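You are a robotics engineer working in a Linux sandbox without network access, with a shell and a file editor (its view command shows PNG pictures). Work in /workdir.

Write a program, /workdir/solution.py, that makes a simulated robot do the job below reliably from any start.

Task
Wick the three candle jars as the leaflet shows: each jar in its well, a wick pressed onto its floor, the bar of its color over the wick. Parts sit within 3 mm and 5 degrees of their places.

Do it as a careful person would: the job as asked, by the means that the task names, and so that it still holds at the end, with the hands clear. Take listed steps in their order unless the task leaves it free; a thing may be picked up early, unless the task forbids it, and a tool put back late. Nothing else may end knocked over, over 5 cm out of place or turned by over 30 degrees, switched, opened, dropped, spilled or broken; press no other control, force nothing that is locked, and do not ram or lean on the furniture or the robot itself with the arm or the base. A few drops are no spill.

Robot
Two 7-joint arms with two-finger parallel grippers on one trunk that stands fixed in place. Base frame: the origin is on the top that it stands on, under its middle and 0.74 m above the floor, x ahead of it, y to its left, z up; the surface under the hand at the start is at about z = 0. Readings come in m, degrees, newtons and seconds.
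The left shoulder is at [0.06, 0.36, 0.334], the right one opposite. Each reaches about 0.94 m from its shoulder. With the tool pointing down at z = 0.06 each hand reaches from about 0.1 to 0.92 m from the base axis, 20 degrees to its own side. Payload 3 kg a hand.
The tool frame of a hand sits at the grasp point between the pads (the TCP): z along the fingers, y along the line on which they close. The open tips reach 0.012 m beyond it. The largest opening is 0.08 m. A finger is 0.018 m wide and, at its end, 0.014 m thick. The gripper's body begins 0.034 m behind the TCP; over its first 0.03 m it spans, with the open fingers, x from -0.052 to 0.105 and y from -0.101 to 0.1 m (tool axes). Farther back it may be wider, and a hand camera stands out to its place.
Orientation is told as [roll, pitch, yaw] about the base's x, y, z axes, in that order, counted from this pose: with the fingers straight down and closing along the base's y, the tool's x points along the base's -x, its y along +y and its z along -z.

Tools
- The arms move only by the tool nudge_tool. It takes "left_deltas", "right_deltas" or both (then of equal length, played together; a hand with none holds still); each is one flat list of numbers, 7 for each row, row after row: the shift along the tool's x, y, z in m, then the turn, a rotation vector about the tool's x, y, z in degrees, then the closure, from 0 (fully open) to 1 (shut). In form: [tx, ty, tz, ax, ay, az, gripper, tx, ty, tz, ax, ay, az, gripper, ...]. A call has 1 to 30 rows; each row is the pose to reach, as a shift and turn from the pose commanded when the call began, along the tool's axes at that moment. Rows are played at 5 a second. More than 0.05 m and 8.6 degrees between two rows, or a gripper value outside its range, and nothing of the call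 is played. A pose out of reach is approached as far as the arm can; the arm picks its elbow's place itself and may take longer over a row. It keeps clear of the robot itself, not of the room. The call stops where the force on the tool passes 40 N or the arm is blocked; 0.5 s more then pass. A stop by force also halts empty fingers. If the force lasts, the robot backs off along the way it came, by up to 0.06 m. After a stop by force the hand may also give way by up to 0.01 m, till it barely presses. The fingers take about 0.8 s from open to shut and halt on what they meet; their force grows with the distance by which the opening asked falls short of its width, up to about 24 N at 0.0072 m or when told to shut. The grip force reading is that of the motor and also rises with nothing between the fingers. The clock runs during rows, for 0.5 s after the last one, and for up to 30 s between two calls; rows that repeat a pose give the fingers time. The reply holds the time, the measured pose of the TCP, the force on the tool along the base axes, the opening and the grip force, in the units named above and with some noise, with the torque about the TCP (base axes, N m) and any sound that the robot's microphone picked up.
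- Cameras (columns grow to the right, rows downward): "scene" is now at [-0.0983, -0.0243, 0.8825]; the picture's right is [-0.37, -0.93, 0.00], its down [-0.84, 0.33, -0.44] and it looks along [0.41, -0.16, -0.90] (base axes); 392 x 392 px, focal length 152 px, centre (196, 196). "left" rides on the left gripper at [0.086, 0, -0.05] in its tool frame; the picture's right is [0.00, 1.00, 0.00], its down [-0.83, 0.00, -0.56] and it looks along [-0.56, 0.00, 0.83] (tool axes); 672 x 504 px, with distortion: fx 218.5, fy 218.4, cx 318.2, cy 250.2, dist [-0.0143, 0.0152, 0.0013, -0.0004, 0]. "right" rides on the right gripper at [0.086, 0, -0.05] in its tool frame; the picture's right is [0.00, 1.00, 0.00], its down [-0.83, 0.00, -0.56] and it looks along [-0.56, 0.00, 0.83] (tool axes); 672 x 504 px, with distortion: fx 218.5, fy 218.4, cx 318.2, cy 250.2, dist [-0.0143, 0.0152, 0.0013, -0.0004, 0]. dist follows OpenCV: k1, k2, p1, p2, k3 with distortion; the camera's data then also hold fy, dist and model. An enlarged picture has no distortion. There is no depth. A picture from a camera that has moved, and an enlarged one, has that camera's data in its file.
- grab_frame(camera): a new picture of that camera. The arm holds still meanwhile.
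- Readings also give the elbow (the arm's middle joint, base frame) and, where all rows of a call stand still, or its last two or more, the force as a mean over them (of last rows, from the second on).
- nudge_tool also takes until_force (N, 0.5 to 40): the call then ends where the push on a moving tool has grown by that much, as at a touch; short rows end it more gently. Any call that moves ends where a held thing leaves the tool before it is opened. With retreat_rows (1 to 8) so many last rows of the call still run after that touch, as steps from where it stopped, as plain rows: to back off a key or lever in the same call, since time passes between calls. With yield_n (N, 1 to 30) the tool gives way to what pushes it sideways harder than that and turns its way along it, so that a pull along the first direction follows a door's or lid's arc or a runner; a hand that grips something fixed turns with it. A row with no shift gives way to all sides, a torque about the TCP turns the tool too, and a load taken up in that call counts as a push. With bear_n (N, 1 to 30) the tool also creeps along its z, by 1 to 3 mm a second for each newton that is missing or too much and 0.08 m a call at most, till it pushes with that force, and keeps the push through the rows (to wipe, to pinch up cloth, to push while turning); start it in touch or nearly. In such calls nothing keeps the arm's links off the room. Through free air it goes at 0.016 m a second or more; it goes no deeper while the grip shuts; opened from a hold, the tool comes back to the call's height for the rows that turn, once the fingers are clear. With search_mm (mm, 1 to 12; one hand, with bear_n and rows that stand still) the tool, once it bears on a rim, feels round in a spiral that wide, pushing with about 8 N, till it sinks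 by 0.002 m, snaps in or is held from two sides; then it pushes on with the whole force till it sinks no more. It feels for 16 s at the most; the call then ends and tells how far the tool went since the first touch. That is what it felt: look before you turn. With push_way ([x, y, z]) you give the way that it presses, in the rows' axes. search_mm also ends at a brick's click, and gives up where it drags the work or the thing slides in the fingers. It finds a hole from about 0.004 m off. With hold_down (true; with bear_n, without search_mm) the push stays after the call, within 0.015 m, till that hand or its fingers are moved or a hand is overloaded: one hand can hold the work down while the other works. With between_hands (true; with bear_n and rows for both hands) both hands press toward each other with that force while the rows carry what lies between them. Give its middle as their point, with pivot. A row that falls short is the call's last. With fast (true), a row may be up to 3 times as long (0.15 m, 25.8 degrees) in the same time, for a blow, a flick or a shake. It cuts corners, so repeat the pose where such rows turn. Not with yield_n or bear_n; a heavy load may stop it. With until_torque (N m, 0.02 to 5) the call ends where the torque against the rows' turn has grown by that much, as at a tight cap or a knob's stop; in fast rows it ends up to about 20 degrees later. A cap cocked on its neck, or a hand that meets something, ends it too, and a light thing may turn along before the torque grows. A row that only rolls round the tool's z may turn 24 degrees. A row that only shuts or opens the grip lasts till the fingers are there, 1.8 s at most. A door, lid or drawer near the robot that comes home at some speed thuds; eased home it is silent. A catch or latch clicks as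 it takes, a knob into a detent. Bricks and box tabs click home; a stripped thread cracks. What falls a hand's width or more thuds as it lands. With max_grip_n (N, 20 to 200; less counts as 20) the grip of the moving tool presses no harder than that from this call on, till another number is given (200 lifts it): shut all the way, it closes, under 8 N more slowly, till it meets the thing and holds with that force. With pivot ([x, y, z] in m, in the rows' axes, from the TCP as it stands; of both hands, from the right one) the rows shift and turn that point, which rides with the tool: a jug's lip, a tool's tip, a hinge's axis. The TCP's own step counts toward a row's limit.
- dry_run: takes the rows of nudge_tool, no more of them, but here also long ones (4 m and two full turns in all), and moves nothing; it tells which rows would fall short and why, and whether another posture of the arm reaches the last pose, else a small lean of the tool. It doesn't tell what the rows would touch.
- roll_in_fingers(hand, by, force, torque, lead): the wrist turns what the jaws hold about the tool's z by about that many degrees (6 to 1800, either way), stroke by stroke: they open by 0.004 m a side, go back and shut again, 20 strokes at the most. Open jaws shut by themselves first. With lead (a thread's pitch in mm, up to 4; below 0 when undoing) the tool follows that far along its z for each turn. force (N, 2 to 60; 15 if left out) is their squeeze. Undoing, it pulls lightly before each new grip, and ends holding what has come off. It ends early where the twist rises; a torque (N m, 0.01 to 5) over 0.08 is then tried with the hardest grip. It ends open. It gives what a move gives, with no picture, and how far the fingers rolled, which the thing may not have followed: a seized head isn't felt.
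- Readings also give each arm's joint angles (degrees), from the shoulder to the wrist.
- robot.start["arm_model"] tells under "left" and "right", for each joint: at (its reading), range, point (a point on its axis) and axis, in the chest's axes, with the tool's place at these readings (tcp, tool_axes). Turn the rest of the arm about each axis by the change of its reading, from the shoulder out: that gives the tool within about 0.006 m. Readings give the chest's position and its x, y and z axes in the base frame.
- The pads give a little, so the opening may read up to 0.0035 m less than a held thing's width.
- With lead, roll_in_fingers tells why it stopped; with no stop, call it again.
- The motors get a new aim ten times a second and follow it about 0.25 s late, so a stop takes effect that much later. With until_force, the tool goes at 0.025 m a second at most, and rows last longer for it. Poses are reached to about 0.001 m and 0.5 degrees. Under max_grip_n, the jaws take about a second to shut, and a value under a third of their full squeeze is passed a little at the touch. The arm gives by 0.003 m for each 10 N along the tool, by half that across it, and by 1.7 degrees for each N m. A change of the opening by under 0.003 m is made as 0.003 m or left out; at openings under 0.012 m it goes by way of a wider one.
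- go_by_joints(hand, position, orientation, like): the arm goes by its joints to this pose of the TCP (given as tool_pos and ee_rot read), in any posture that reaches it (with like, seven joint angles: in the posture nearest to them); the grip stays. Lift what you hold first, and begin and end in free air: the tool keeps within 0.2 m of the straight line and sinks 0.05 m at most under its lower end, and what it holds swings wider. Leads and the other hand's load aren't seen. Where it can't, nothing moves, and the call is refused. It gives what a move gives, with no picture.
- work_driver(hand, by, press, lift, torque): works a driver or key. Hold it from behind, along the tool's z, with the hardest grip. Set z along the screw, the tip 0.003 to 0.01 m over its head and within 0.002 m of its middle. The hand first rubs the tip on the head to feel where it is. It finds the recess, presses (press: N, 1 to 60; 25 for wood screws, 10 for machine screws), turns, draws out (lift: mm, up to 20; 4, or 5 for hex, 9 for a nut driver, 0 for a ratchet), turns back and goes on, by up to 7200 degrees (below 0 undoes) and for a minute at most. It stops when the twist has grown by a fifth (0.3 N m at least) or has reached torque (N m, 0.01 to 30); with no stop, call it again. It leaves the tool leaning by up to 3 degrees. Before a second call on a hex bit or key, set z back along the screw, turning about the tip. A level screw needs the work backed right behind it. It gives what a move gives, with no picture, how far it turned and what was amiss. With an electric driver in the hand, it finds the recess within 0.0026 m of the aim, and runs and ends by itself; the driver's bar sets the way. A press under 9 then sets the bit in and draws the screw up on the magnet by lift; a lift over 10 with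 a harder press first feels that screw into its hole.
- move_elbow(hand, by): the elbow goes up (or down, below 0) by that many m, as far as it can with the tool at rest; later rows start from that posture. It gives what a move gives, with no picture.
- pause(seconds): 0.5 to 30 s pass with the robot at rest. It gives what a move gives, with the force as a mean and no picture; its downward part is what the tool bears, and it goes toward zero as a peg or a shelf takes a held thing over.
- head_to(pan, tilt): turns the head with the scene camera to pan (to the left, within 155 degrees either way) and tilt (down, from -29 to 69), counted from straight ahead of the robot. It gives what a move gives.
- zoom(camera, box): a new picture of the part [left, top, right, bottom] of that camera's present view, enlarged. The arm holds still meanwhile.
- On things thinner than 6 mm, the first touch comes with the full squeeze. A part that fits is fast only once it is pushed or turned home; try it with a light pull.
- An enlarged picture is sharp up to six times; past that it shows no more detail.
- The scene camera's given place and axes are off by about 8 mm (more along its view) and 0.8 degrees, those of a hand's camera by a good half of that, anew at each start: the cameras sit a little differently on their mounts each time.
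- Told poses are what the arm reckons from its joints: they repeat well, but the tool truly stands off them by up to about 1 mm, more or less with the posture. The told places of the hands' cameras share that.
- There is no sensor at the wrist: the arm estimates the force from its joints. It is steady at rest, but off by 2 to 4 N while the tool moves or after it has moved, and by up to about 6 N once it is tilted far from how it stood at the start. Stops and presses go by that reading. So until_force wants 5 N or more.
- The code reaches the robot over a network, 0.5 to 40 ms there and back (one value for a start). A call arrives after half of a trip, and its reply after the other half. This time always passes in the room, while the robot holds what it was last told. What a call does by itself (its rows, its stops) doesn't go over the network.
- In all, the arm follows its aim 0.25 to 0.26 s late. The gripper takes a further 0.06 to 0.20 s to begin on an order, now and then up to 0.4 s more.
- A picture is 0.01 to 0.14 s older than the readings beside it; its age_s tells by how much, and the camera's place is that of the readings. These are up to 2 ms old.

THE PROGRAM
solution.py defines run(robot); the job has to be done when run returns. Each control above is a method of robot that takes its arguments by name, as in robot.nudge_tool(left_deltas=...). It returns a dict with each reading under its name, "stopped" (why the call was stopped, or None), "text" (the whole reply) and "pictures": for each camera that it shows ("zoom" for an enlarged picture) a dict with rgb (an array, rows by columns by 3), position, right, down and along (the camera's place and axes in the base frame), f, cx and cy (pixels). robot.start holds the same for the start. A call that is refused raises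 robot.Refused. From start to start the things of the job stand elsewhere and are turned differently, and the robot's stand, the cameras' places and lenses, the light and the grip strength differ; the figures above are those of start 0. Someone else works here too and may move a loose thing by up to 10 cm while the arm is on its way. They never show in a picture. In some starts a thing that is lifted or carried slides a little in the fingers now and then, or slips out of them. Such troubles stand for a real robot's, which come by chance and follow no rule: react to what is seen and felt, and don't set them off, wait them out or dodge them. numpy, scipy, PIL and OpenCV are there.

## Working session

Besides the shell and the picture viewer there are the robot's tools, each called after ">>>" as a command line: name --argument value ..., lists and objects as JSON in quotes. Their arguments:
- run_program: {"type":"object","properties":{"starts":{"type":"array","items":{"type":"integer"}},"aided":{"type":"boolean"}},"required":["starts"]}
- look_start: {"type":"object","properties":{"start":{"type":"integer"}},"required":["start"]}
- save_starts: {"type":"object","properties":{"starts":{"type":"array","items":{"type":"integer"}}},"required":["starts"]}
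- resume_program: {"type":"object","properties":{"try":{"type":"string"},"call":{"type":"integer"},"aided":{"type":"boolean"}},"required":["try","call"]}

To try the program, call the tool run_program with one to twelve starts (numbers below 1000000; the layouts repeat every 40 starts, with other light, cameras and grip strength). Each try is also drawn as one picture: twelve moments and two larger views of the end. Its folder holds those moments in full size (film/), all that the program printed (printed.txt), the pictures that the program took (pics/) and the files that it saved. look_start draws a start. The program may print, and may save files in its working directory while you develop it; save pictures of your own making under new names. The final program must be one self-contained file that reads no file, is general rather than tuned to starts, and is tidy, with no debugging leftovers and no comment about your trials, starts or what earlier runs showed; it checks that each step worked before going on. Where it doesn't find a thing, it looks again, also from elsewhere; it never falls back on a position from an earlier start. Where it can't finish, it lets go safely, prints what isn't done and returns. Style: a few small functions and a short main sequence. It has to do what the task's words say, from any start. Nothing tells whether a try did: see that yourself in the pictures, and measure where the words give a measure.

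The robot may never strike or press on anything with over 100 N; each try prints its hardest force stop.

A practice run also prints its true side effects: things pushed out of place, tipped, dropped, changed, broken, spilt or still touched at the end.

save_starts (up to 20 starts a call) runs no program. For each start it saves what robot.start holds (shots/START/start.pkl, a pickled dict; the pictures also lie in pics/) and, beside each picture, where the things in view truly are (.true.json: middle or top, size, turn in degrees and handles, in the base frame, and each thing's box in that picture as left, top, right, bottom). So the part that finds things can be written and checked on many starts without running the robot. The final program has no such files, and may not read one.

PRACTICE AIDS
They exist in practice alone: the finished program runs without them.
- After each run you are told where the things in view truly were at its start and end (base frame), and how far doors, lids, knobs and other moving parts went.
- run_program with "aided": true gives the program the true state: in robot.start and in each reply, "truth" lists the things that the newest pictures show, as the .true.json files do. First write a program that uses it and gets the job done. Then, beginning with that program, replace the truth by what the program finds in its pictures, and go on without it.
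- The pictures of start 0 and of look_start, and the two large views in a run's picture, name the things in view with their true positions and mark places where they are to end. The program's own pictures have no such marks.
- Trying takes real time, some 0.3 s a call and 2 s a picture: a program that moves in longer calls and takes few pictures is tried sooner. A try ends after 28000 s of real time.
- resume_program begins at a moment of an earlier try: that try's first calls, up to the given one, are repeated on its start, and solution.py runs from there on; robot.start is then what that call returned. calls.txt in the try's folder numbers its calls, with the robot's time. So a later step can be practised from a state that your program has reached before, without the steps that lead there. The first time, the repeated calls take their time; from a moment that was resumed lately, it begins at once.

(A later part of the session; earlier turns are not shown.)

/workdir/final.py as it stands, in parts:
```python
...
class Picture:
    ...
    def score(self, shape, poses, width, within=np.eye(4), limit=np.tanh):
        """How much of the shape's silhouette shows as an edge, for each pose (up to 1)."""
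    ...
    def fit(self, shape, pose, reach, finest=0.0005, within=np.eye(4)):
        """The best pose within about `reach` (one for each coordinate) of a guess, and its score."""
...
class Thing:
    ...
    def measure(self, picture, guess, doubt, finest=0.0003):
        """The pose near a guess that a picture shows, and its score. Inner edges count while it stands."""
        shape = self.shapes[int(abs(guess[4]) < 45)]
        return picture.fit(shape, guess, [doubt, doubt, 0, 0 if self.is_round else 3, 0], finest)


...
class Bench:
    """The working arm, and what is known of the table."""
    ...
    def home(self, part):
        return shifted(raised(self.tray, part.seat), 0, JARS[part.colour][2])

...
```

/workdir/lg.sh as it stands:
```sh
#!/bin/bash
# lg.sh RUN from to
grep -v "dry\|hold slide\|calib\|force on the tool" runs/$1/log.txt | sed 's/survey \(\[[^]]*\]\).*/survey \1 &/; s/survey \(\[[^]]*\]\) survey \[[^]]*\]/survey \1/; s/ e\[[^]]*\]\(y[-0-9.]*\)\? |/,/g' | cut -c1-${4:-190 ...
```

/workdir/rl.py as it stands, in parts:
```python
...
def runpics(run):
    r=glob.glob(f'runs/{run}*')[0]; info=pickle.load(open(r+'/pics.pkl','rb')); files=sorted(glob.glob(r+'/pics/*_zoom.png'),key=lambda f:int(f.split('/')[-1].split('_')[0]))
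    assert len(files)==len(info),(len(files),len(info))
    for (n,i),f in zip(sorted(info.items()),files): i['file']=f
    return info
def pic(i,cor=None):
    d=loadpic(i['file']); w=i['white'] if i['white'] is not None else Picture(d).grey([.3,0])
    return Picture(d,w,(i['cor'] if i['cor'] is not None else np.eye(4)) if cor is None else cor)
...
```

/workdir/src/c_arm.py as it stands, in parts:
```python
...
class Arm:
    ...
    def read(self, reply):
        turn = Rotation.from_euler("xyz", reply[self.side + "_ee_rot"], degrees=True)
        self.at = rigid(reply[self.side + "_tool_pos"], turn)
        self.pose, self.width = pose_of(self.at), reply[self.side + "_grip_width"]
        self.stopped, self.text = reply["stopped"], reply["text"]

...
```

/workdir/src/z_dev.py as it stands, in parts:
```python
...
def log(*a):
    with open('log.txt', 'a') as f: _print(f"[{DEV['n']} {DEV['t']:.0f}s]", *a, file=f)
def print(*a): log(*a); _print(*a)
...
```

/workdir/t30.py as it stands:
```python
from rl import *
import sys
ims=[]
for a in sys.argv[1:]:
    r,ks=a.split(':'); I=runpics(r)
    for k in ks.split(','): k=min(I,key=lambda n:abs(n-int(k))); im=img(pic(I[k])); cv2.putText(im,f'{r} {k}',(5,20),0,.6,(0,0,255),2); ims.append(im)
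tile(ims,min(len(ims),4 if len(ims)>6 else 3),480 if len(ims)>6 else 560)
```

```bash
cd /workdir && for r in 016_start44 016_start52 016_start7 016_start45; do echo == $r; ./lg.sh $r 1 60 170; done
```

```text
== 016_start44
[6 10s] tray (array([ 0.3193, -0.2986,  0.    , 45.375 ,  0.    ]), np.float32(0.5466163)) leaflet (array([ 0.5094, -0.1112,  0.    , 61.125 ,  0.    ]), np.float32(0.650
[22 30s] survey [0.1569 0.0009 0.2206] green jar, orange jar, blue jar e[ 0.5 -1.4 -0.5]
[25 36s] survey [ 0.4484 -0.2193  0.2197] wick holder, green wick, orange wick, blue wick, green jar, orange jar, blue jar, green bar, orange bar, blue bar e[-0.6  0.3 -0
[34 45s] tray [  0.3052  -0.2885   0.     225.124    0.    ]
[37 52s] survey [ 0.1296 -0.0581  0.1085] green jar e[-0.2 -0.1 -0.5]
[37 52s] grip green jar [ 0.1318 -0.0601  0.048  15.     21.    ] polar [  0.3084  76.528    0.048  -61.528   21.    ] merit 0.01275211745869717
[44 61s] taken green jar [ 0.1314 -0.0607  0.0296 15.2    -0.    ] score 0.79 e[-0.6 -0.7 29.1] w 0.0508 hold [  0.0175   0.      -0.0452  -0.     -20.9   ]
[50 68s] DROPPED green jar [  0.2881  -0.2674   0.0861 -20.6122  20.9   ]
[50 68s] Trying again: the arm was held up on its way (dropped).
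[55 73s] survey [ 0.3632 -0.2051  0.2194] wick holder, green wick, orange wick, blue wick, orange jar, blue jar, green bar, orange bar, blue bar, green jar e[-2.5 -3.1 -5
[64 84s] examined green jar [ 0.2889 -0.2657  0.0244 -0.      0.    ] e[-0.1  1.3 -0.1]
[67 95s] survey [ 0.2887 -0.2664  0.1324] green jar, green bar e[-0.5 -0.6 -0.5]y0.1
[67 95s] grip green jar [ 0.289  -0.2675  0.0724 15.     21.    ] polar [ 0.247  21.9856  0.0724 -6.9856 21.    ] merit 0.013201469605884862
[73 104s] taken green jar [ 0.2874 -0.2675  0.0547 15.0642  0.1999] score 0.80 e[-1.5 -0.4 30.2] w 0.0499 hold [  0.0168   0.      -0.0451  -0.     -20.8001]
[82 114s] seated, off mm [0.1 0.2 0.3]
[85 116s] HOME green jar off mm [0.1 0.7 0.  0. ] score 0.89 e[-0.3 -0.3 -0.5]
[88 119s] survey [ 0.3329 -0.1693  0.0957] orange jar, blue jar e[ 0.3 -0.9 -0.5]
[88 119s] grip orange jar [ 0.3328 -0.1697  0.036  60.     30.    ] polar [ 0.3326 34.8985  0.036  25.1015 30.    ] merit 0.013912340241544677
[96 129s] taken orange jar [ 0.3325 -0.1694  0.0304 59.8    -0.    ] score 0.89 e[-0.5 -0.4 29.9] w 0.0447 hold [  0.0178   0.      -0.0309  -0.     -29.9   ]
[102 135s] DROPPED orange jar [ 0.2579 -0.1757  0.0889 59.9624 29.9   ]
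[102 135s] Trying again: the arm was held up on its way (dropped).
[105 137s] HOME orange jar off mm [ 0.2 -0.2  0.   0. ] score 0.62 e[-68.9 -94.7   9.5] TILT 90
[108 141s] survey [ 0.381  -0.2616  0.1197] blue jar, green bar e[-0.2 -0.3 -0.5]y0.1
[108 141s] grip blue jar [ 0.3799 -0.2605  0.06   15.     30.    ] polar [ 0.335  17.2694  0.06   -2.2694 30.    ] merit 0.013999279038267006
[114 149s] taken blue jar [ 0.3791 -0.261   0.0301 15.      0.    ] score 0.89 e[-0.9 -1.  29.6] w 0.0568 hold [  0.0298   0.      -0.0519  -0.     -30.0002]
[120 154s] DROPPED blue jar [ 0.3783 -0.294   0.1314 11.3463 30.0002]
[120 154s] Trying again: the arm was held up on its way (dropped).
[125 158s] survey [ 0.4508 -0.2791  0.2193] wick holder, green wick, orange wick, blue wick, green bar, orange bar, blue bar, blue jar e[1.2 0.8 0.7] TILT 90
[134 169s] examined blue jar [ 0.437  -0.296   0.0282 28.2415 89.4766] e[-0.6  0.3 -0.5] TILT 90
[134 169s] attempt open blue jar 0.001
[134 169s] attempt open blue jar -0.001
[140 169s] attempt open blue jar -0.003
[149 185s] survey [ 0.4894 -0.2675  0.0879] wick holder, orange wick, blue wick, blue jar e[-0.5 -0.2 -0.5] TILT 90 | green bar e[-0.2 -0.7 -0.5]y0.7
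[149 185s] grip blue jar [ 0.49   -0.2681  0.0287 28.2415 47.4766] polar [ 0.4397 12.0577  0.0287 16.1838 47.4766] merit -0.000823697392585198
[158 195s] taken blue jar [ 0.4364 -0.297   0.059  28.2528 89.3767] score 0.70 e[-1.2 -0.7 30.4] TILT 90 w 0.0568 hold [-0.0406  0.     -0.044  -0.     41.9765]
[163 203s] put down
[163 203s] made room [ 0.4561 -0.2758  0.      0.      0.    ]
[163 203s] attempt open blue jar -0.003
[166 208s] survey [ 0.4554 -0.2753  0.1207] blue wick, blue jar, green bar, blue bar e[ 0.1 -0.7 -0.5]y0.1
[166 208s] grip blue jar [ 0.4496 -0.2756  0.06    0.     30.    ] polar [  0.3986  12.2225   0.06   -12.2225  30.    ] merit 0.013979116749128197
[172 216s] taken blue jar [ 0.4484 -0.2755  0.0306 -0.05   -0.1   ] score 0.83 e[-1.6  0.5 30.1] w 0.0568 hold [  0.0295   0.      -0.0517  -0.     -30.1   ]
[182 226s] seated, off mm [ 0.2 -0.1  0.7]
[185 228s] HOME blue jar off mm [ 0.6 -0.1  0.   0. ] score 0.94 e[ 0.  -0.5 -0.5]
[187 231s] All three jars are wicked.
[187 231s] end real 435 s, cpu 61 s
== 016_start52
[6 9s] tray (array([  0.285 ,   0.2663,   0.    , 135.125 ,   0.    ]), np.float32(0.47151336)) leaflet (array([  0.5475,   0.1913,   0.    , -56.25  ,   0.    ]), np.flo
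[22 29s] survey [ 0.1561 -0.0015  0.2193] wick holder, green wick, orange wick, blue wick, green jar, green bar, orange bar, blue bar e[-0.7  0.6 -0.5]y1.0
[25 36s] survey [0.448  0.2191 0.2202] wick holder, green wick, orange wick, green jar, orange jar, blue jar, orange bar, blue bar e[ 0.5  0.7 -0.5]y0.5
[34 44s] tray [  0.2772   0.2613   0.     134.9898   0.    ]
[37 49s] survey [0.4146 0.254  0.1082] green jar, orange bar, blue bar e[ 0.1  0.9 -0.5]y0.7
[37 49s] grip green jar [  0.4147   0.2537   0.048  -15.      30.    ] polar [  0.3703 -16.6887   0.048    1.6887  30.    ] merit 0.013999600752125018
[43 58s] taken green jar [  0.4131   0.2538   0.0296 -14.9502   0.    ] score 0.80 e[-1.9  0.8 29.1] w 0.05 hold [  0.0236   0.      -0.042   -0.     -29.9   ]
[49 64s] DROPPED green jar [  0.3028   0.2608   0.0858 -26.9906  29.9   ]
[49 64s] Trying again: the arm was held up on its way (dropped).
[52 66s] NOT HOME green jar off mm [-0.6 -0.1  0.   0. ] score 0.57 e[-35.4  18.2 -24.5]
[55 68s] survey [0.3724 0.2376 0.2199] wick holder, green wick, orange wick, blue wick, orange jar, blue jar, green bar, orange bar, blue bar, green jar e[ 0.1  0.9 -2. ]
[64 77s] examined green jar [0.302  0.2617 0.0237 0.     0.    ] e[-0.   0.7 -0.8]
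[67 88s] survey [0.3021 0.2619 0.1315] green wick, green jar, blue jar, green bar, orange bar, blue bar e[ 0.4  0.9 -0.5]y1.0
[67 88s] grip green jar [  0.3028   0.2623   0.0717 -15.      30.    ] polar [  0.2618 -21.9228   0.0717   6.9228  30.    ] merit 0.013993293599801742
[73 96s] taken green jar [  0.3023   0.2623   0.0532 -14.95     0.1   ] score 0.84 e[ 0.3  1.3 28.7] w 0.0507 hold [  0.0239   0.      -0.0418  -0.     -29.9003]
[82 106s] seated, off mm [0.  0.1 0.9]
[85 108s] HOME green jar off mm [0.2 0.3 0.  0. ] score 0.91 e[-0.   1.1 -0.5]
[88 112s] survey [0.514  0.33   0.0953] orange jar, blue jar, blue bar e[ 0.   1.  -0.5]y0.7
[88 112s] grip orange jar [ 0.5132  0.3295  0.036   0.     30.    ] polar [ 0.4543 -3.8552  0.036   3.8552 30.    ] merit 0.013997919508927963
[95 121s] taken orange jar [0.5122 0.3299 0.0296 0.0495 0.    ] score 0.90 e[-0.8  0.9 29.1] w 0.0445 hold [  0.0182   0.      -0.0315  -0.     -30.1003]
[101 127s] DROPPED orange jar [ 0.3885  0.352   0.0897  8.6992 30.1003]
[101 127s] Trying again: the arm was held up on its way (dropped).
[104 130s] NOT HOME orange jar off mm [1.2 0.3 0.  0. ] score 0.57 e[-86.8 -53.3  -0.5] TILT 90
[107 132s] survey [0.4634 0.3393 0.2194] wick holder  | green wick, orange wick, blue jar, orange bar, blue bar, orange jar e[-0.1  0.7  0.3] TILT 90
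[116 142s] examined orange jar [ 0.4206  0.3836  0.0225 45.4897 90.093 ] e[ 0.4  0.7 -0.5] TILT 90
[119 151s] survey [0.4026 0.4442 0.1199] blue bar e[ 0.4  0.4 -0.5]y0.4
[122 156s] survey [0.5131 0.4708 0.2204] orange jar e[-0.2  0.3 -0.5] TILT 90 | blue jar, orange bar, blue bar e[ 0.2  1.2 -0.5]y0.6
[125 160s] survey [0.4031 0.4438 0.1204] blue bar e[ 0.6  0.3 -0.5]y0.6
[128 164s] survey [0.5126 0.4711 0.2203] orange jar e[-0.2  0.2 -0.5] TILT 90 | blue jar, orange bar, blue bar e[ 0.3  1.1 -0.5]y0.5
[131 168s] survey [0.4036 0.4436 0.1201] blue bar e[ 0.4  0.6 -0.5]y0.3
[134 172s] survey [0.5131 0.4703 0.2205] orange jar e[-0.4  0.6 -0.5] TILT 90 | blue jar, orange bar, blue bar e[ 0.4  0.9 -0.5]y0.6
[134 172s] Trying again: the blue jar does not keep its place.
[139 177s] survey [0.5132 0.4704 0.2202] orange jar e[-0.9  0.9 -0.5] TILT 90 | orange bar, blue bar, blue jar e[-5.6 -4.  -2.2]
[148 187s] examined blue jar [ 0.4026  0.4435 -0.      0.      0.    ] e[-0.4  0.5 -0.5]
[151 196s] survey [0.4024 0.4429 0.1206] blue bar e[ 0.6  0.7 -0.5]y0.2
[154 201s] survey [0.5138 0.471  0.22  ] orange jar e[-1.1  0.9 -0.5] TILT 90 | blue jar, orange bar, blue bar e[ 0.4  0.9 -0.5]y0.7
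[157 204s] survey [0.4034 0.4435 0.12  ] blue bar e[ 0.3  0.5 -0.5]y0.5
[160 208s] survey [0.5136 0.4705 0.2196] orange jar e[-0.3  0.7 -0.5] TILT 90 | blue jar, orange bar, blue bar e[ 0.8  0.9 -0.5]y0.6
[163 212s] survey [0.4025 0.4438 0.1198] blue bar e[ 0.5  0.3 -0.5]y0.3
[166 217s] survey [0.5134 0.471  0.2206] orange jar e[-0.5  0.9 -0.5] TILT 90 | blue jar, orange bar, blue bar e[ 0.4  1.3 -0.5]y0.4
[166 217s] Trying again: the blue jar does not keep its place.
[171 222s] survey [0.5136 0.4712 0.2201] orange jar e[-0.7  0.9 -0.5] TILT 90 | orange bar, blue bar, blue jar e[-4.8 -3.5  0.3]
[180 232s] examined blue jar [ 0.4028  0.4438 -0.     -0.      0.    ] e[-0.2  0.8 -0.5]
[183 241s] survey [0.4029 0.4438 0.1198] blue bar e[ 0.6  0.4 -0.5]y0.4
[186 245s] survey [0.5123 0.4713 0.2201] orange jar e[-0.9  0.9 -0.5] TILT 90 | blue jar, orange bar, blue bar e[ 0.3  0.8 -0.5]y0.3
[189 249s] survey [0.4028 0.4436 0.1195] blue bar e[ 0.5  0.6 -0.5]y0.3
[192 253s] survey [0.5135 0.4713 0.2204] orange jar e[-1.   1.  -0.5] TILT 90 | blue jar, orange bar, blue bar e[ 0.4  1.  -0.5]y0.6
[195 257s] survey [0.4033 0.4433 0.1194] blue bar e[ 0.4  0.8 -0.5]y0.6
[198 261s] survey [0.5132 0.4706 0.2198] orange jar e[-0.5  0.4 -0.5] TILT 90 | blue jar, orange bar, blue bar e[ 0.1  0.9 -0.5]y0.7
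[198 261s] Trying again: the blue jar does not keep its place.
[203 266s] survey [0.5126 0.4703 0.2195] orange jar e[-1.1  1.  -0.5] TILT 90 | orange bar, blue bar, blue jar e[-5.4 -3.8 -0.1]
[212 276s] examined blue jar [0.4035 0.443  0.     0.     0.    ] e[ 0.5  0.  -0.5]
[215 286s] survey [0.4036 0.4426 0.1206] blue bar e[ 0.3  0.8 -0.5]y0.7
[218 290s] survey [0.5135 0.4691 0.2198] orange jar e[-0.6  0.7 -0.5] TILT 90 | blue jar, orange bar, blue bar e[ 0.5  1.1 -0.5]y0.6
[221 294s] survey [0.4034 0.4436 0.1205] blue bar e[ 0.3  0.8 -0.5]y0.2
[224 298s] survey [0.5135 0.4708 0.2197] orange jar e[-1.   0.8 -0.5] TILT 90 | blue jar, orange bar, blue bar e[ 0.2  1.3 -0.5]y0.5
[227 302s] survey [0.4026 0.4438 0.1202] blue bar e[ 0.1  1.1 -0.5]y0.6
[230 306s] survey [0.5131 0.4709 0.2201] orange jar e[-0.8  0.6 -0.5] TILT 90 | blue jar, orange bar, blue bar e[ 0.4  0.8 -0.5]y0.6
[230 306s] Trying again: the blue jar does not keep its place.
[235 311s] survey [0.5134 0.4702 0.2198] orange jar e[-0.8  1.  -0.5] TILT 90 | orange bar, blue bar, blue jar e[-5.2 -3.4 -0.1]
== 016_start7
[6 10s] tray (array([ 0.326 , -0.2967,  0.    , 44.125 ,  0.    ]), np.float32(0.5503606)) leaflet (array([ 0.46  , -0.0519,  0.    , 58.1875,  0.    ]), np.float32(0.663
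[25 34s] survey [0.1572 0.001  0.2203] green jar, orange jar, blue jar, orange bar, blue bar e[-0.1 -0.6 -0.5]y-0.5
[28 40s] survey [ 0.4485 -0.2186  0.2201] wick holder, green wick, orange wick, blue wick, green jar, orange jar, green bar, orange bar, blue bar e[ 0.7 -0.2 -0.5]y-0.7
[37 49s] tray [  0.3055  -0.2885   0.     224.9717   0.    ]
[40 56s] survey [0.1593 0.0341 0.1083] green jar, orange jar, blue bar e[-0.2 -0.8 -0.5]y-0.0
[40 56s] grip green jar [ 0.158   0.0337  0.048  75.     30.    ] polar [ 0.4058 76.0191  0.048  -1.0191 30.    ] merit 0.013999854598381038
[46 64s] taken green jar [ 0.1573  0.0324  0.0294 75.1502 -0.    ] score 0.81 e[-0.7 -1.6 28.9] w 0.0506 hold [  0.0238   0.      -0.042   -0.     -30.1   ]
[52 74s] DROPPED green jar [ 0.3152 -0.2669  0.084  18.139  30.1   ]
[52 74s] Trying again: the arm was held up on its way (dropped).
[55 76s] NOT HOME green jar off mm [-4.1  4.2  0.   0. ] score 0.60 e[-38.8 -13.4 -24.5]
[58 78s] survey [ 0.3824 -0.2393  0.2197] wick holder, green wick, orange wick, blue wick, orange jar, green bar, orange bar, blue bar, green jar e[ -2.4  -3.4 -16.7]
[67 87s] examined green jar [ 0.315  -0.2669  0.0237  0.      0.    ] e[-0.  -0.9 -0.8]
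[70 97s] survey [ 0.315  -0.2675  0.1316] green jar, orange jar e[-0.2 -0.6 -0.5]
[70 97s] grip green jar [ 0.3149 -0.2661  0.0717 15.     30.    ] polar [ 0.2716 20.2316  0.0717 -5.2316 30.    ] merit 0.013996169246791663
[76 106s] taken green jar [ 0.314  -0.266   0.054  15.2495 -0.    ] score 0.83 e[-1.  -0.  29.5] w 0.0508 hold [  0.0235   0.      -0.0411  -0.     -29.9003]
[85 116s] seated, off mm [-0.5  0.2  0.4]
[88 118s] HOME green jar off mm [-0.7  0.5  0.   0. ] score 0.92 e[-0.7  0.5 -0.5]
[91 122s] survey [ 0.2483 -0.0995  0.0965] orange jar, blue bar e[-0.  -0.6 -0.5]y-0.4
[91 122s] grip orange jar [ 0.2478 -0.0996  0.036  60.     30.    ] polar [ 0.3211 54.2015  0.036   5.7985 30.    ] merit 0.0139952944071978
[97 130s] taken orange jar [ 0.247  -0.1     0.0303 60.     -0.    ] score 0.89 e[-1.  -1.  29.8] w 0.0446 hold [  0.0173   0.      -0.031   -0.     -30.1   ]
[103 137s] DROPPED orange jar [ 0.2722 -0.1837  0.0886 59.9862 30.1   ]
[103 137s] Trying again: the arm was held up on its way (dropped).
[106 139s] NOT HOME orange jar off mm [ 0.6 -0.6  0.   0. ] score 0.60 e[-64.2 -80.1  -0.5] TILT 90
[109 141s] survey [ 0.3438 -0.1523  0.2193] wick holder, orange wick, blue wick, blue jar, green bar, orange bar, blue bar, orange jar e[ 0.2 -1.1 28.5] TILT 90
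[118 152s] examined orange jar [ 0.3    -0.1545  0.0226 45.3389 90.2222] e[-0.2  0.5 -0.4] TILT 90
[124 168s] survey [ 0.0261 -0.1672  0.1203] blue jar e[-0.1 -0.1 -0.5]
[124 168s] grip blue jar [ 0.0249 -0.1661  0.06   15.     48.    ] polar [  0.197  100.2671   0.06   -85.2671  48.    ] merit 0.010398047204524518
[130 176s] taken blue jar [ 0.0245 -0.166   0.0303 15.3    -0.    ] score 0.96 e[-0.5 -0.  29.8] w 0.0567 hold [  0.0444   0.      -0.0401   0.     -48.    ]
[136 186s] DROPPED blue jar [ 0.3494 -0.2975  0.1801  2.2383 48.    ]
[136 186s] Trying again: the arm was held up on its way (dropped).
[141 190s] survey [ 0.3987 -0.2707  0.22  ] wick holder, green wick, orange wick, blue wick, orange jar e[ 0.6  0.7 -0.4] TILT 90 | green bar, blue bar, blue jar e[1.  1.
[150 200s] examined blue jar [  0.5589  -0.3934   0.0282 174.5461  89.5313] e[ 0.5 -0.1  0.5] TILT 90
[150 200s] attempt open blue jar 0.001
[150 200s] attempt open blue jar -0.001
[153 214s] survey [ 0.4983 -0.3878  0.0891] wick holder, orange bar e[-0.5 -1.1 -0.5]y0.0
[156 218s] survey [ 0.6719 -0.4005  0.2194] wick holder, green wick, orange wick, blue wick, green bar, orange bar e[ 0.1  0.  -0.5]y-0.1
[160 225s] survey [0.1567 0.0001 0.2202] orange jar e[ 0.7  1.1 -0.4] TILT 90 | orange bar e[ 0.2  0.2 -0.5]y-0.6
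[163 231s] survey [ 0.4489 -0.218   0.2193] wick holder, green wick, orange wick, blue wick, orange jar e[ 0.9  0.5 -0.4] TILT 90 | blue jar e[ 1.8 -0.6  0.5] TILT 90 | g
[166 234s] survey [ 0.5014 -0.3878  0.0892] wick holder, orange bar e[-0.7 -1.  -0.5]y-0.6
[169 238s] survey [ 0.6732 -0.4008  0.2197] wick holder, green wick, orange wick, blue wick, green bar, orange bar, blue bar e[ 3.6 -0.6 -0.5]y-2.2
[173 246s] survey [0.157  0.0008 0.22  ] orange jar e[ 0.7  0.7 -0.4] TILT 90 | orange bar e[ 0.3 -0.2 -0.5]y-0.8
[176 251s] survey [ 0.4486 -0.219   0.2197] wick holder, green wick, orange wick, blue wick, orange jar e[ 0.6  0.6 -0.4] TILT 90 | blue jar e[ 1.6 -0.6  0.5] TILT 90 | g
[179 255s] survey [ 0.5008 -0.3887  0.089 ] wick holder, orange bar e[-0.4 -0.7 -0.5]y0.2
[182 259s] survey [ 0.6731 -0.4014  0.2202] wick holder, green wick, orange wick, blue wick, green bar, orange bar, blue bar e[ 2.6 -1.6 -0.5]y-2.1
[186 266s] survey [0.156  0.0014 0.219 ] orange jar e[ 0.5  0.7 -0.4] TILT 90 | orange bar e[-0.2  0.  -0.5]y-0.1
[189 272s] survey [ 0.4486 -0.2187  0.2198] wick holder, green wick, orange wick, blue wick, orange jar e[ 0.3  0.6 -0.4] TILT 90 | blue jar e[ 1.6 -1.2  0.5] TILT 90 | g
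[189 272s] Trying again: the blue jar does not keep its place.
[194 278s] survey [ 0.6726 -0.402   0.2204] wick holder, green wick, orange wick, blue wick, green bar, orange bar, blue bar e[ 1.9 -1.7 -0.5]y-1.9
[198 287s] survey [0.1569 0.001  0.2192] orange jar e[ 0.6  0.9 -0.4] TILT 90 | orange bar e[ 0.1  0.1 -0.5]y-0.0
[201 294s] survey [ 0.4485 -0.219   0.2204] wick holder, green wick, orange wick, blue wick, orange jar e[ 1.2  0.2 -0.4] TILT 90 | green bar, orange bar, blue bar, blue 
[210 304s] examined blue jar [  0.5592  -0.3936   0.0283 174.5044  89.6797] e[ 0.9 -0.3  0.5] TILT 90
[213 316s] survey [ 0.4999 -0.3875  0.0894] orange bar e[-0.7 -0.9 -0.5]y0.2
[216 322s] survey [ 0.6722 -0.4014  0.2201] wick holder, green wick, orange wick, blue wick, green bar, orange bar, blue bar e[ 3.3 -0.9 -0.5]y-2.2
[220 330s] survey [0.156  0.0009 0.2201] orange jar e[ 1.   0.7 -0.4] TILT 90 | orange bar e[ 0.7 -0.2 -0.5]y-0.3
[223 335s] survey [ 0.4483 -0.2193  0.2205] wick holder, green wick, orange wick, blue wick, orange jar e[ 1.1  0.2 -0.4] TILT 90 | blue jar e[ 2.  -1.3  0.5] TILT 90 | g
[226 339s] survey [ 0.5006 -0.3888  0.0887] wick holder, orange bar e[-0.6 -1.  -0.5]y-0.1
[229 343s] survey [ 0.6735 -0.4021  0.2208] wick holder, green wick, orange wick, blue wick, green bar, orange bar e[-0.2 -0.1 -0.5]y0.1
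[233 351s] survey [0.1562 0.0006 0.2196] orange jar e[ 0.8  0.7 -0.4] TILT 90 | orange bar e[ 0.3  0.  -0.5]y0.1
[236 356s] survey [ 0.4492 -0.2185  0.22  ] wick holder, green wick, orange wick, blue wick, orange jar e[ 0.8  0.5 -0.4] TILT 90 | blue jar e[ 1.6 -0.5  0.5] TILT 90 | g
[239 361s] survey [ 0.5007 -0.3885  0.0892] orange bar e[-0.7 -0.9 -0.5]y0.0
== 016_start45
[6 9s] tray (array([ 0.2341, -0.2134,  0.    , 44.1875,  0.    ]), np.float32(0.45522064)) leaflet (array([ 0.41  , -0.0531,  0.    , 52.6875,  0.    ]), np.float32(0.651
[22 28s] survey [0.157  0.0009 0.2201] green jar, orange jar, blue jar, orange bar e[ 54.1 106.2  -0.5]y44.5
[25 34s] survey [ 0.4484 -0.219   0.2202] wick holder, green wick, orange wick, blue wick, green jar, orange jar, blue jar, orange bar, blue bar e[ 0.2  1.  -0.5]y0.4
[28 40s] survey [ 0.6449 -0.4627  0.2192] wick holder, green wick, orange wick, blue wick, green bar, orange bar, blue bar e[-0.2 -0.  -0.5]y0.5
[37 50s] tray [  0.2345  -0.2179   0.     225.0901   0.    ]
[40 57s] survey [0.1574 0.021  0.1082] green jar e[-0.7 -0.2 -0.5]
[40 57s] grip green jar [ 0.1593  0.0218  0.048  60.     30.    ] polar [  0.3945  75.4207   0.048  -15.4207  30.    ] merit 0.013966787356814949
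[49 68s] taken green jar [ 0.1588  0.0205  0.0295 59.9502  0.1   ] score 0.80 e[-1.2 -1.4 29. ] w 0.0499 hold [  0.0236   0.      -0.0418  -0.     -30.    ]
[55 74s] DROPPED green jar [ 0.2215 -0.1943  0.0855 47.064  30.0133]
[55 74s] Trying again: the arm was held up on its way (dropped).
[60 78s] survey [ 0.2738 -0.1432  0.2199] wick holder, green wick, orange wick, blue wick, orange jar, blue jar, green bar, orange bar, blue bar, green jar e[ -2.6  -2.6 
[69 88s] examined green jar [ 0.2214 -0.1935  0.0237 -0.      0.    ] e[-0.6  0.5 -0.8]
[72 97s] survey [ 0.2217 -0.194   0.1317] blue wick, orange jar, orange bar e[-0.5  0.5 -0.5]y0.8
[75 101s] survey [ 0.3003 -0.1121  0.2206] wick holder, green wick, orange wick, blue wick, green jar, orange jar, blue jar, green bar, orange bar, blue bar e[-0.7  1.3 -
[78 104s] survey [ 0.2218 -0.1946  0.1322] blue wick, orange jar, orange bar e[-0.7  0.7 -0.5]y0.3
[81 108s] survey [ 0.3009 -0.113   0.2197] wick holder, green wick, orange wick, blue wick, green jar, orange jar, blue jar, green bar, orange bar, blue bar e[-0.4  1.1 -
[84 111s] survey [ 0.2212 -0.194   0.1314] blue wick, orange jar, orange bar e[-0.4  0.3 -0.5]y-0.4
[87 115s] survey [ 0.3012 -0.1128  0.2196] wick holder, green wick, orange wick, blue wick, green jar, orange jar, blue jar, green bar, orange bar, blue bar e[-0.8  1.  -
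[87 115s] Trying again: the green jar does not keep its place.
[90 118s] NOT HOME green jar off mm [4.  9.5 0.  0. ] score 0.57 e[-0.6 -0.2 -0.8]
[93 120s] survey [ 0.3004 -0.113   0.2203] wick holder, orange wick, blue wick, orange jar, blue jar, green bar, orange bar, blue bar, green jar e[-11.8  -9.2 -27.5]
[102 130s] examined green jar [ 0.2227 -0.1948  0.0238  0.      0.    ] e[ 0.7 -0.8 -0.7]
[105 140s] survey [ 0.2225 -0.1941  0.1319] blue wick, orange jar, orange bar e[-0.6  0.8 -0.5]y1.0
[108 144s] survey [ 0.3018 -0.114   0.2202] wick holder, green wick, orange wick, blue wick, green jar, orange jar, blue jar, green bar, orange bar, blue bar e[-0.6  1.1 
[111 147s] survey [ 0.2213 -0.1942  0.1324] blue wick, orange jar, orange bar e[-0.5  0.6 -0.5]y1.0
[114 151s] survey [ 0.3008 -0.1125  0.2199] wick holder, green wick, orange wick, blue wick, green jar, orange jar, blue jar, green bar, orange bar, blue bar e[-0.7  1.1 
[117 154s] survey [ 0.222  -0.1945  0.1317] blue wick, orange jar, orange bar e[-0.4  0.2 -0.5]y-0.1
[120 158s] survey [ 0.3012 -0.1127  0.2199] wick holder, green wick, orange wick, blue wick, green jar, orange jar, blue jar, green bar, orange bar, blue bar e[-0.8  1.2 
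[120 158s] Trying again: the green jar does not keep its place.
[123 161s] NOT HOME green jar off mm [3.6 9.6 0.  0. ] score 0.57 e[-0.3  0.1 -0.7]
[126 163s] survey [ 0.3003 -0.1123  0.2206] wick holder, green wick, orange wick, blue wick, orange jar, blue jar, green bar, orange bar, blue bar, green jar e[ -9.  -10.
[132 171s] examined green jar [ 0.221  -0.1927  0.0239 -0.      0.    ] e[-1.   1.3 -0.6]
[135 180s] survey [ 0.2216 -0.1928  0.1313] blue wick, orange jar, orange bar e[-0.4  1.2 -0.5]y1.5
[138 184s] survey [ 0.2996 -0.1108  0.22  ] wick holder, green wick, orange wick, blue wick, green jar, orange jar, blue jar, green bar, orange bar, blue bar e[-0.4  1.  
[141 187s] survey [ 0.2217 -0.1944  0.1318] blue wick, orange jar, orange bar e[-0.3  0.4 -0.5]y0.3
[144 191s] survey [ 0.3008 -0.1123  0.22  ] wick holder, green wick, orange wick, blue wick, green jar, orange jar, blue jar, green bar, orange bar, blue bar e[-0.4  0.9 
[147 194s] survey [ 0.2226 -0.1946  0.132 ] blue wick, orange jar, orange bar e[-0.7  0.3 -0.5]y0.1
[150 198s] survey [ 0.3013 -0.1127  0.2198] wick holder, green wick, orange wick, blue wick, green jar, orange jar, blue jar, green bar, orange bar, blue bar e[-0.8  0.8 
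[150 198s] Trying again: the green jar does not keep its place.
[153 201s] NOT HOME green jar off mm [3.2 9.2 0.  0. ] score 0.57 e[-0.3 -0.1 -0.6]
[156 203s] survey [ 0.3012 -0.1124  0.2197] wick holder, green wick, orange wick, blue wick, orange jar, blue jar, green bar, orange bar, blue bar, green jar e[-11.1  -9.
[165 213s] examined green jar [ 0.2225 -0.194   0.0237 -0.      0.    ] e[ 0.5  0.  -0.8]
[168 224s] survey [ 0.2221 -0.1937  0.1311] blue wick, orange jar e[-0.3 -0.1 -0.5]
[171 228s] survey [ 0.302  -0.1133  0.22  ] wick holder, green wick, orange wick, blue wick, green jar, orange jar, blue jar, green bar, orange bar, blue bar e[-0.2  0.7 
[174 231s] survey [ 0.2223 -0.1947  0.1314] blue wick, green jar, orange jar, orange bar e[-0.4  0.3 -0.5]y0.6
[174 231s] grip green jar [ 0.2221 -0.194   0.0717 45.     30.    ] polar [ 0.232  45.6928  0.0717 -0.6928 30.    ] merit 0.013999932805738573
[180 239s] taken green jar [ 0.2221 -0.1939  0.054  45.1003 -0.1999] score 0.82 e[ 0.   0.  29.5] w 0.0502 hold [  0.0238   0.      -0.0411  -0.     -30.1   ]
[190 249s] seated, off mm [ 0.2 -0.4  0.4]
[193 252s] HOME green jar off mm [ 0.1 -0.3  0.   0. ] score 0.91 e[-0.9 -0.7 -0.5]
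[196 255s] survey [ 0.3932 -0.2439  0.1193] wick holder, orange wick, blue wick, orange jar, blue jar, green bar, orange bar e[-0.2 -0.1 -0.5]y-0.1
[196 255s] grip blue jar [ 0.3925 -0.2443  0.06   45.     30.    ] polar [ 0.3521 19.1779  0.06   25.8221 30.    ] merit 0.013907268778787814
[203 263s] taken blue jar [ 0.3922 -0.2443  0.0309 44.95    0.    ] score 0.85 e[-0.8 -0.3 30.4] w 0.0566 hold [  0.0297   0.      -0.0518  -0.     -30.    ]
[209 269s] DROPPED blue jar [ 0.3553 -0.26    0.1386 38.9631 30.    ]
[209 269s] Trying again: the arm was held up on its way (dropped).
[212 271s] NOT HOME blue jar off mm [ 5.1 -0.9  0.   0. ] score 0.42 e[-83.1 -77.2   5.5] TILT 90
[215 273s] survey [ 0.4337 -0.2543  0.2195] wick holder, green wick, orange wick, blue wick, orange jar, green bar, orange bar, blue jar e[-0.1  1.5 -0.5] TILT 90
[224 284s] examined blue jar [ 0.3816 -0.2321  0.0284 44.8821 89.7547] e[-1.   0.2 -0.5] TILT 90
[227 297s] survey [ 0.2918 -0.169   0.0958] orange jar, blue jar e[-0.9  0.1 -0.5] TILT 90
[227 297s] grip orange jar [ 0.2928 -0.1694  0.036  60.     21.    ] polar [ 0.3009 39.3125  0.036  20.6875 21.    ] merit 0.0070462000401418055
[234 306s] taken orange jar [ 0.2929 -0.1696  0.0302 60.      0.    ] score 0.91 e[-0.1 -0.6 29.7] w 0.0446 hold [  0.0131   0.      -0.0334  -0.     -21.    ]
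```

```bash
cd /workdir && python3 t30.py 016_start52:119 016_start7:153,156 016_start45:72
```

```text
(no output)
```

View /workdir/v.png

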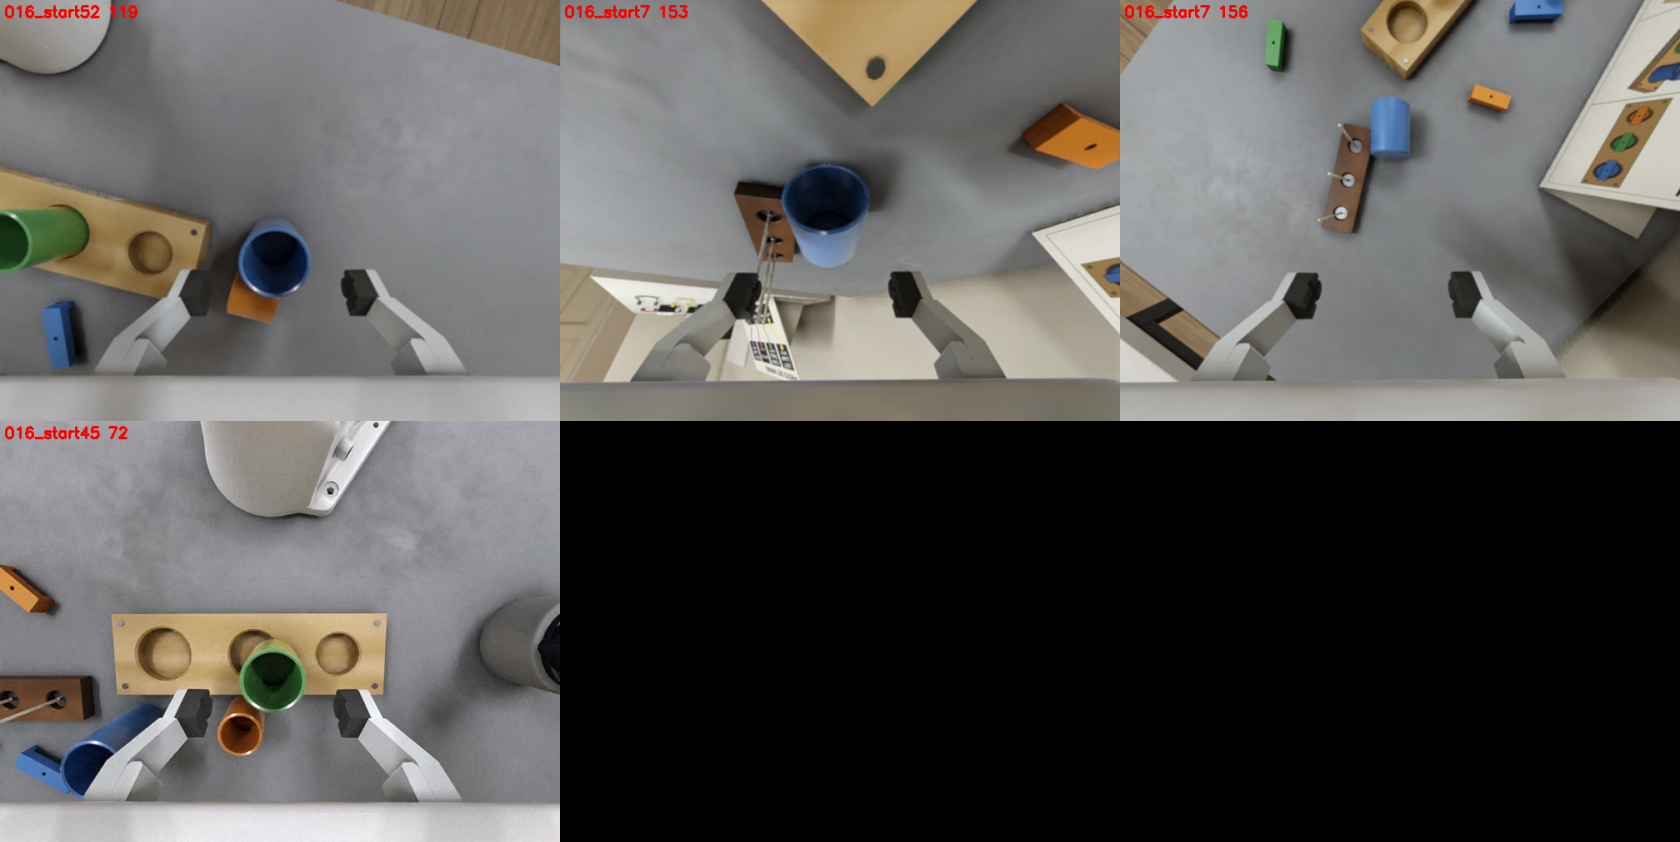

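```bash
cd /workdir && cat > t32.py <<'E'
from rl import *
for r,k,ci,pose in (('016_start45',72,0,[0.2214,-0.1935,0.0237,0,0]),('016_start45',78,0,[0.2214,-0.1935,0.0237,0,0]),('016_start52',119,2,[0.4026,0.4435,0,0,0]),('016_start7',153,2,[0.5589,-0.3934,0.0282,174.5461,89.5313]),('016_start7',156,2,[0.5589,-0.3934,0.0282,174.5461,89.5313])):
    I=runpics(r); p=pic(I[k]); b=Bench(None); t=b.jars[ci]
    q,s=p.fit(t.shape,pose,[.006,.006,0,0,0]); q2,s2=t.measure(p,q,.003,.0005); q3,s3=t.measure(p,np.array(pose),.006,.0005)
    print(r,k,q,s,q2,s2,q3,s3)
print('is_home')
import re
for r in sorted(glob.glob('runs/01[456]*')):
    txt=open(r+'/log.txt').read(); I=runpics(r[5:]) if r[5:] not in ('014_start1',) else None
    if I is None: continue
    out=[]
    for m in re.finditer(r'\[(\d+) \d+s\] (NOT HOME|HOME) (\w+) (\w+) off.*score ([\d.]+)(.*)',txt):
        i=I[int(m[1])]; b=Bench(None); b.tray=i['tray']; t=[x for x in b.parts if x.name==m[3]+' '+m[4]][0]
        if t.kind=='wick': out.append(f'w{float(m[5]):.2f}'); continue
        p=pic(i); h=b.home(t); q,s=t.measure(p,h,.002); o=p.score(t.shape,[q],.0012)[0]
        out.append(f"{'!' if m[2]!='HOME' or 'TILT' in m[6] else ''}{t.colour[0]}{t.kind[0]}{s:.2f}/{o:.2f}")
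    print(r[5:],' '.join(out))
E
python3 t32.py
```

```text
016_start45 72 [ 0.2193 -0.1966  0.0237  0.      0.    ] 0.44012266 [ 0.222  -0.194   0.0237  0.      0.    ] 0.8679585 [ 0.222  -0.194   0.0237  0.      0.    ] 0.8679585
016_start45 78 [ 0.2197 -0.1968  0.0237  0.      0.    ] 0.439691 [ 0.222  -0.1941  0.0237  0.      0.    ] 0.8669285 [ 0.222  -0.1941  0.0237  0.      0.    ] 0.8669285
016_start52 119 [0.4029 0.4437 0.     0.     0.    ] 0.59360904 [0.4035 0.4436 0.     0.     0.    ] 0.875663 [0.4035 0.4436 0.     0.     0.    ] 0.875663
016_start7 153 [  0.5586  -0.3929   0.0282 174.5461  89.5313] 0.62409234 [  0.5586  -0.3929   0.0282 174.5461  89.5313] 0.62409234 [  0.5586  -0.3929   0.0282 174.5461  89.5313] 0.62409234
016_start7 156 [  0.5593  -0.3934   0.0282 174.5461  89.5313] 0.60597366 [  0.5593  -0.3934   0.0282 174.5461  89.5313] 0.60597366 [  0.5593  -0.3934   0.0282 174.5461  89.5313] 0.60597366
is_homeTraceback (most recent call last):
  File "/workdir/t32.py", line 9, in <module>
    txt=open(r+'/log.txt').read(); I=runpics(r[5:]) if r[5:] not in ('014_start1',) else None
        ~~~~^^^^^^^^^^^^^^
FileNotFoundError: [Errno 2] No such file or directory: 'runs/014_start1/log.txt'
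```

```bash
cd /workdir && sed -i "s/    txt=open(r+'\/log.txt').read(); I=runpics(r\[5:\]) if r\[5:\] not in ('014_start1',) else None/    if not glob.glob(r+'\/log.txt'): continue\n    txt=open(r+'\/log.txt').read(); I=runpics(r[5:])/" t32.py && python3 t32.py | tail -n +6
```

```text
is_home
015_start20 oj0.88/0.25 gj0.91/0.50 bj0.93/0.55 w0.90 w0.88 w0.74 ob0.92/0.15
015_start23 oj0.88/0.34 gj0.91/0.56 bj0.93/0.51 w0.83 w0.84
015_start36 oj0.86/0.18 gj0.95/0.70 bj0.93/0.55 w0.84 w0.84 w0.74
015_start43 oj0.86/0.11 gj0.90/0.55 bj0.93/0.58 w0.88 w0.85 w0.73 ob0.94/-0.09 gb0.92/0.67 bb0.96/0.76
015_start44 
015_start45 !gj0.55/0.06 !gj0.78/0.61 !gj0.78/0.61 !gj0.78/0.62 !gj0.78/0.61 !gj0.78/0.61 !gj0.78/0.61 !gj0.78/0.60 !gj0.79/0.61 !gj0.78/0.61 !gj0.78/0.61 !gj0.78/0.61 !gj0.78/0.61 !gj0.78/0.61 !gj0.79/0.62 !gj0.78/0.61
015_start46 oj0.88/0.40 gj0.92/0.55 bj0.92/0.56 w0.85 w0.83 w0.72 ob0.93/0.22 gb0.92/0.69 bb0.96/0.70
015_start49 oj0.87/0.19 gj0.90/0.56 bj0.95/0.58 w0.86 w0.83 w0.73 ob0.92/0.11 gb0.92/0.66 bb0.95/0.71
015_start50 oj0.87/0.37 gj0.92/0.54 bj0.93/0.58 w0.83 w0.84 w0.75 ob0.92/0.13 gb0.92/0.72 bb0.96/0.72
015_start51 oj0.87/0.20 gj0.90/0.53 bj0.93/0.58 w0.88 w0.83 w0.73 ob0.91/0.12 gb0.92/0.68 bb0.96/0.72
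015_start52 oj0.86/0.40 gj0.91/0.54
015_start53 oj0.88/0.42 gj0.92/0.52 bj0.92/0.51 w0.80 w0.83 w0.78
016_start44 gj0.89/0.49 !oj0.62/0.30 bj0.94/0.59
016_start45 !gj0.57/0.01 !gj0.57/-0.00 !gj0.57/-0.00 gj0.91/0.52 !bj0.42/0.00 oj0.87/0.17
016_start52 !gj0.57/-0.06 gj0.91/0.50 !oj0.57/0.23
016_start7 !gj0.60/-0.05 gj0.92/0.53 !oj0.60/0.26
```

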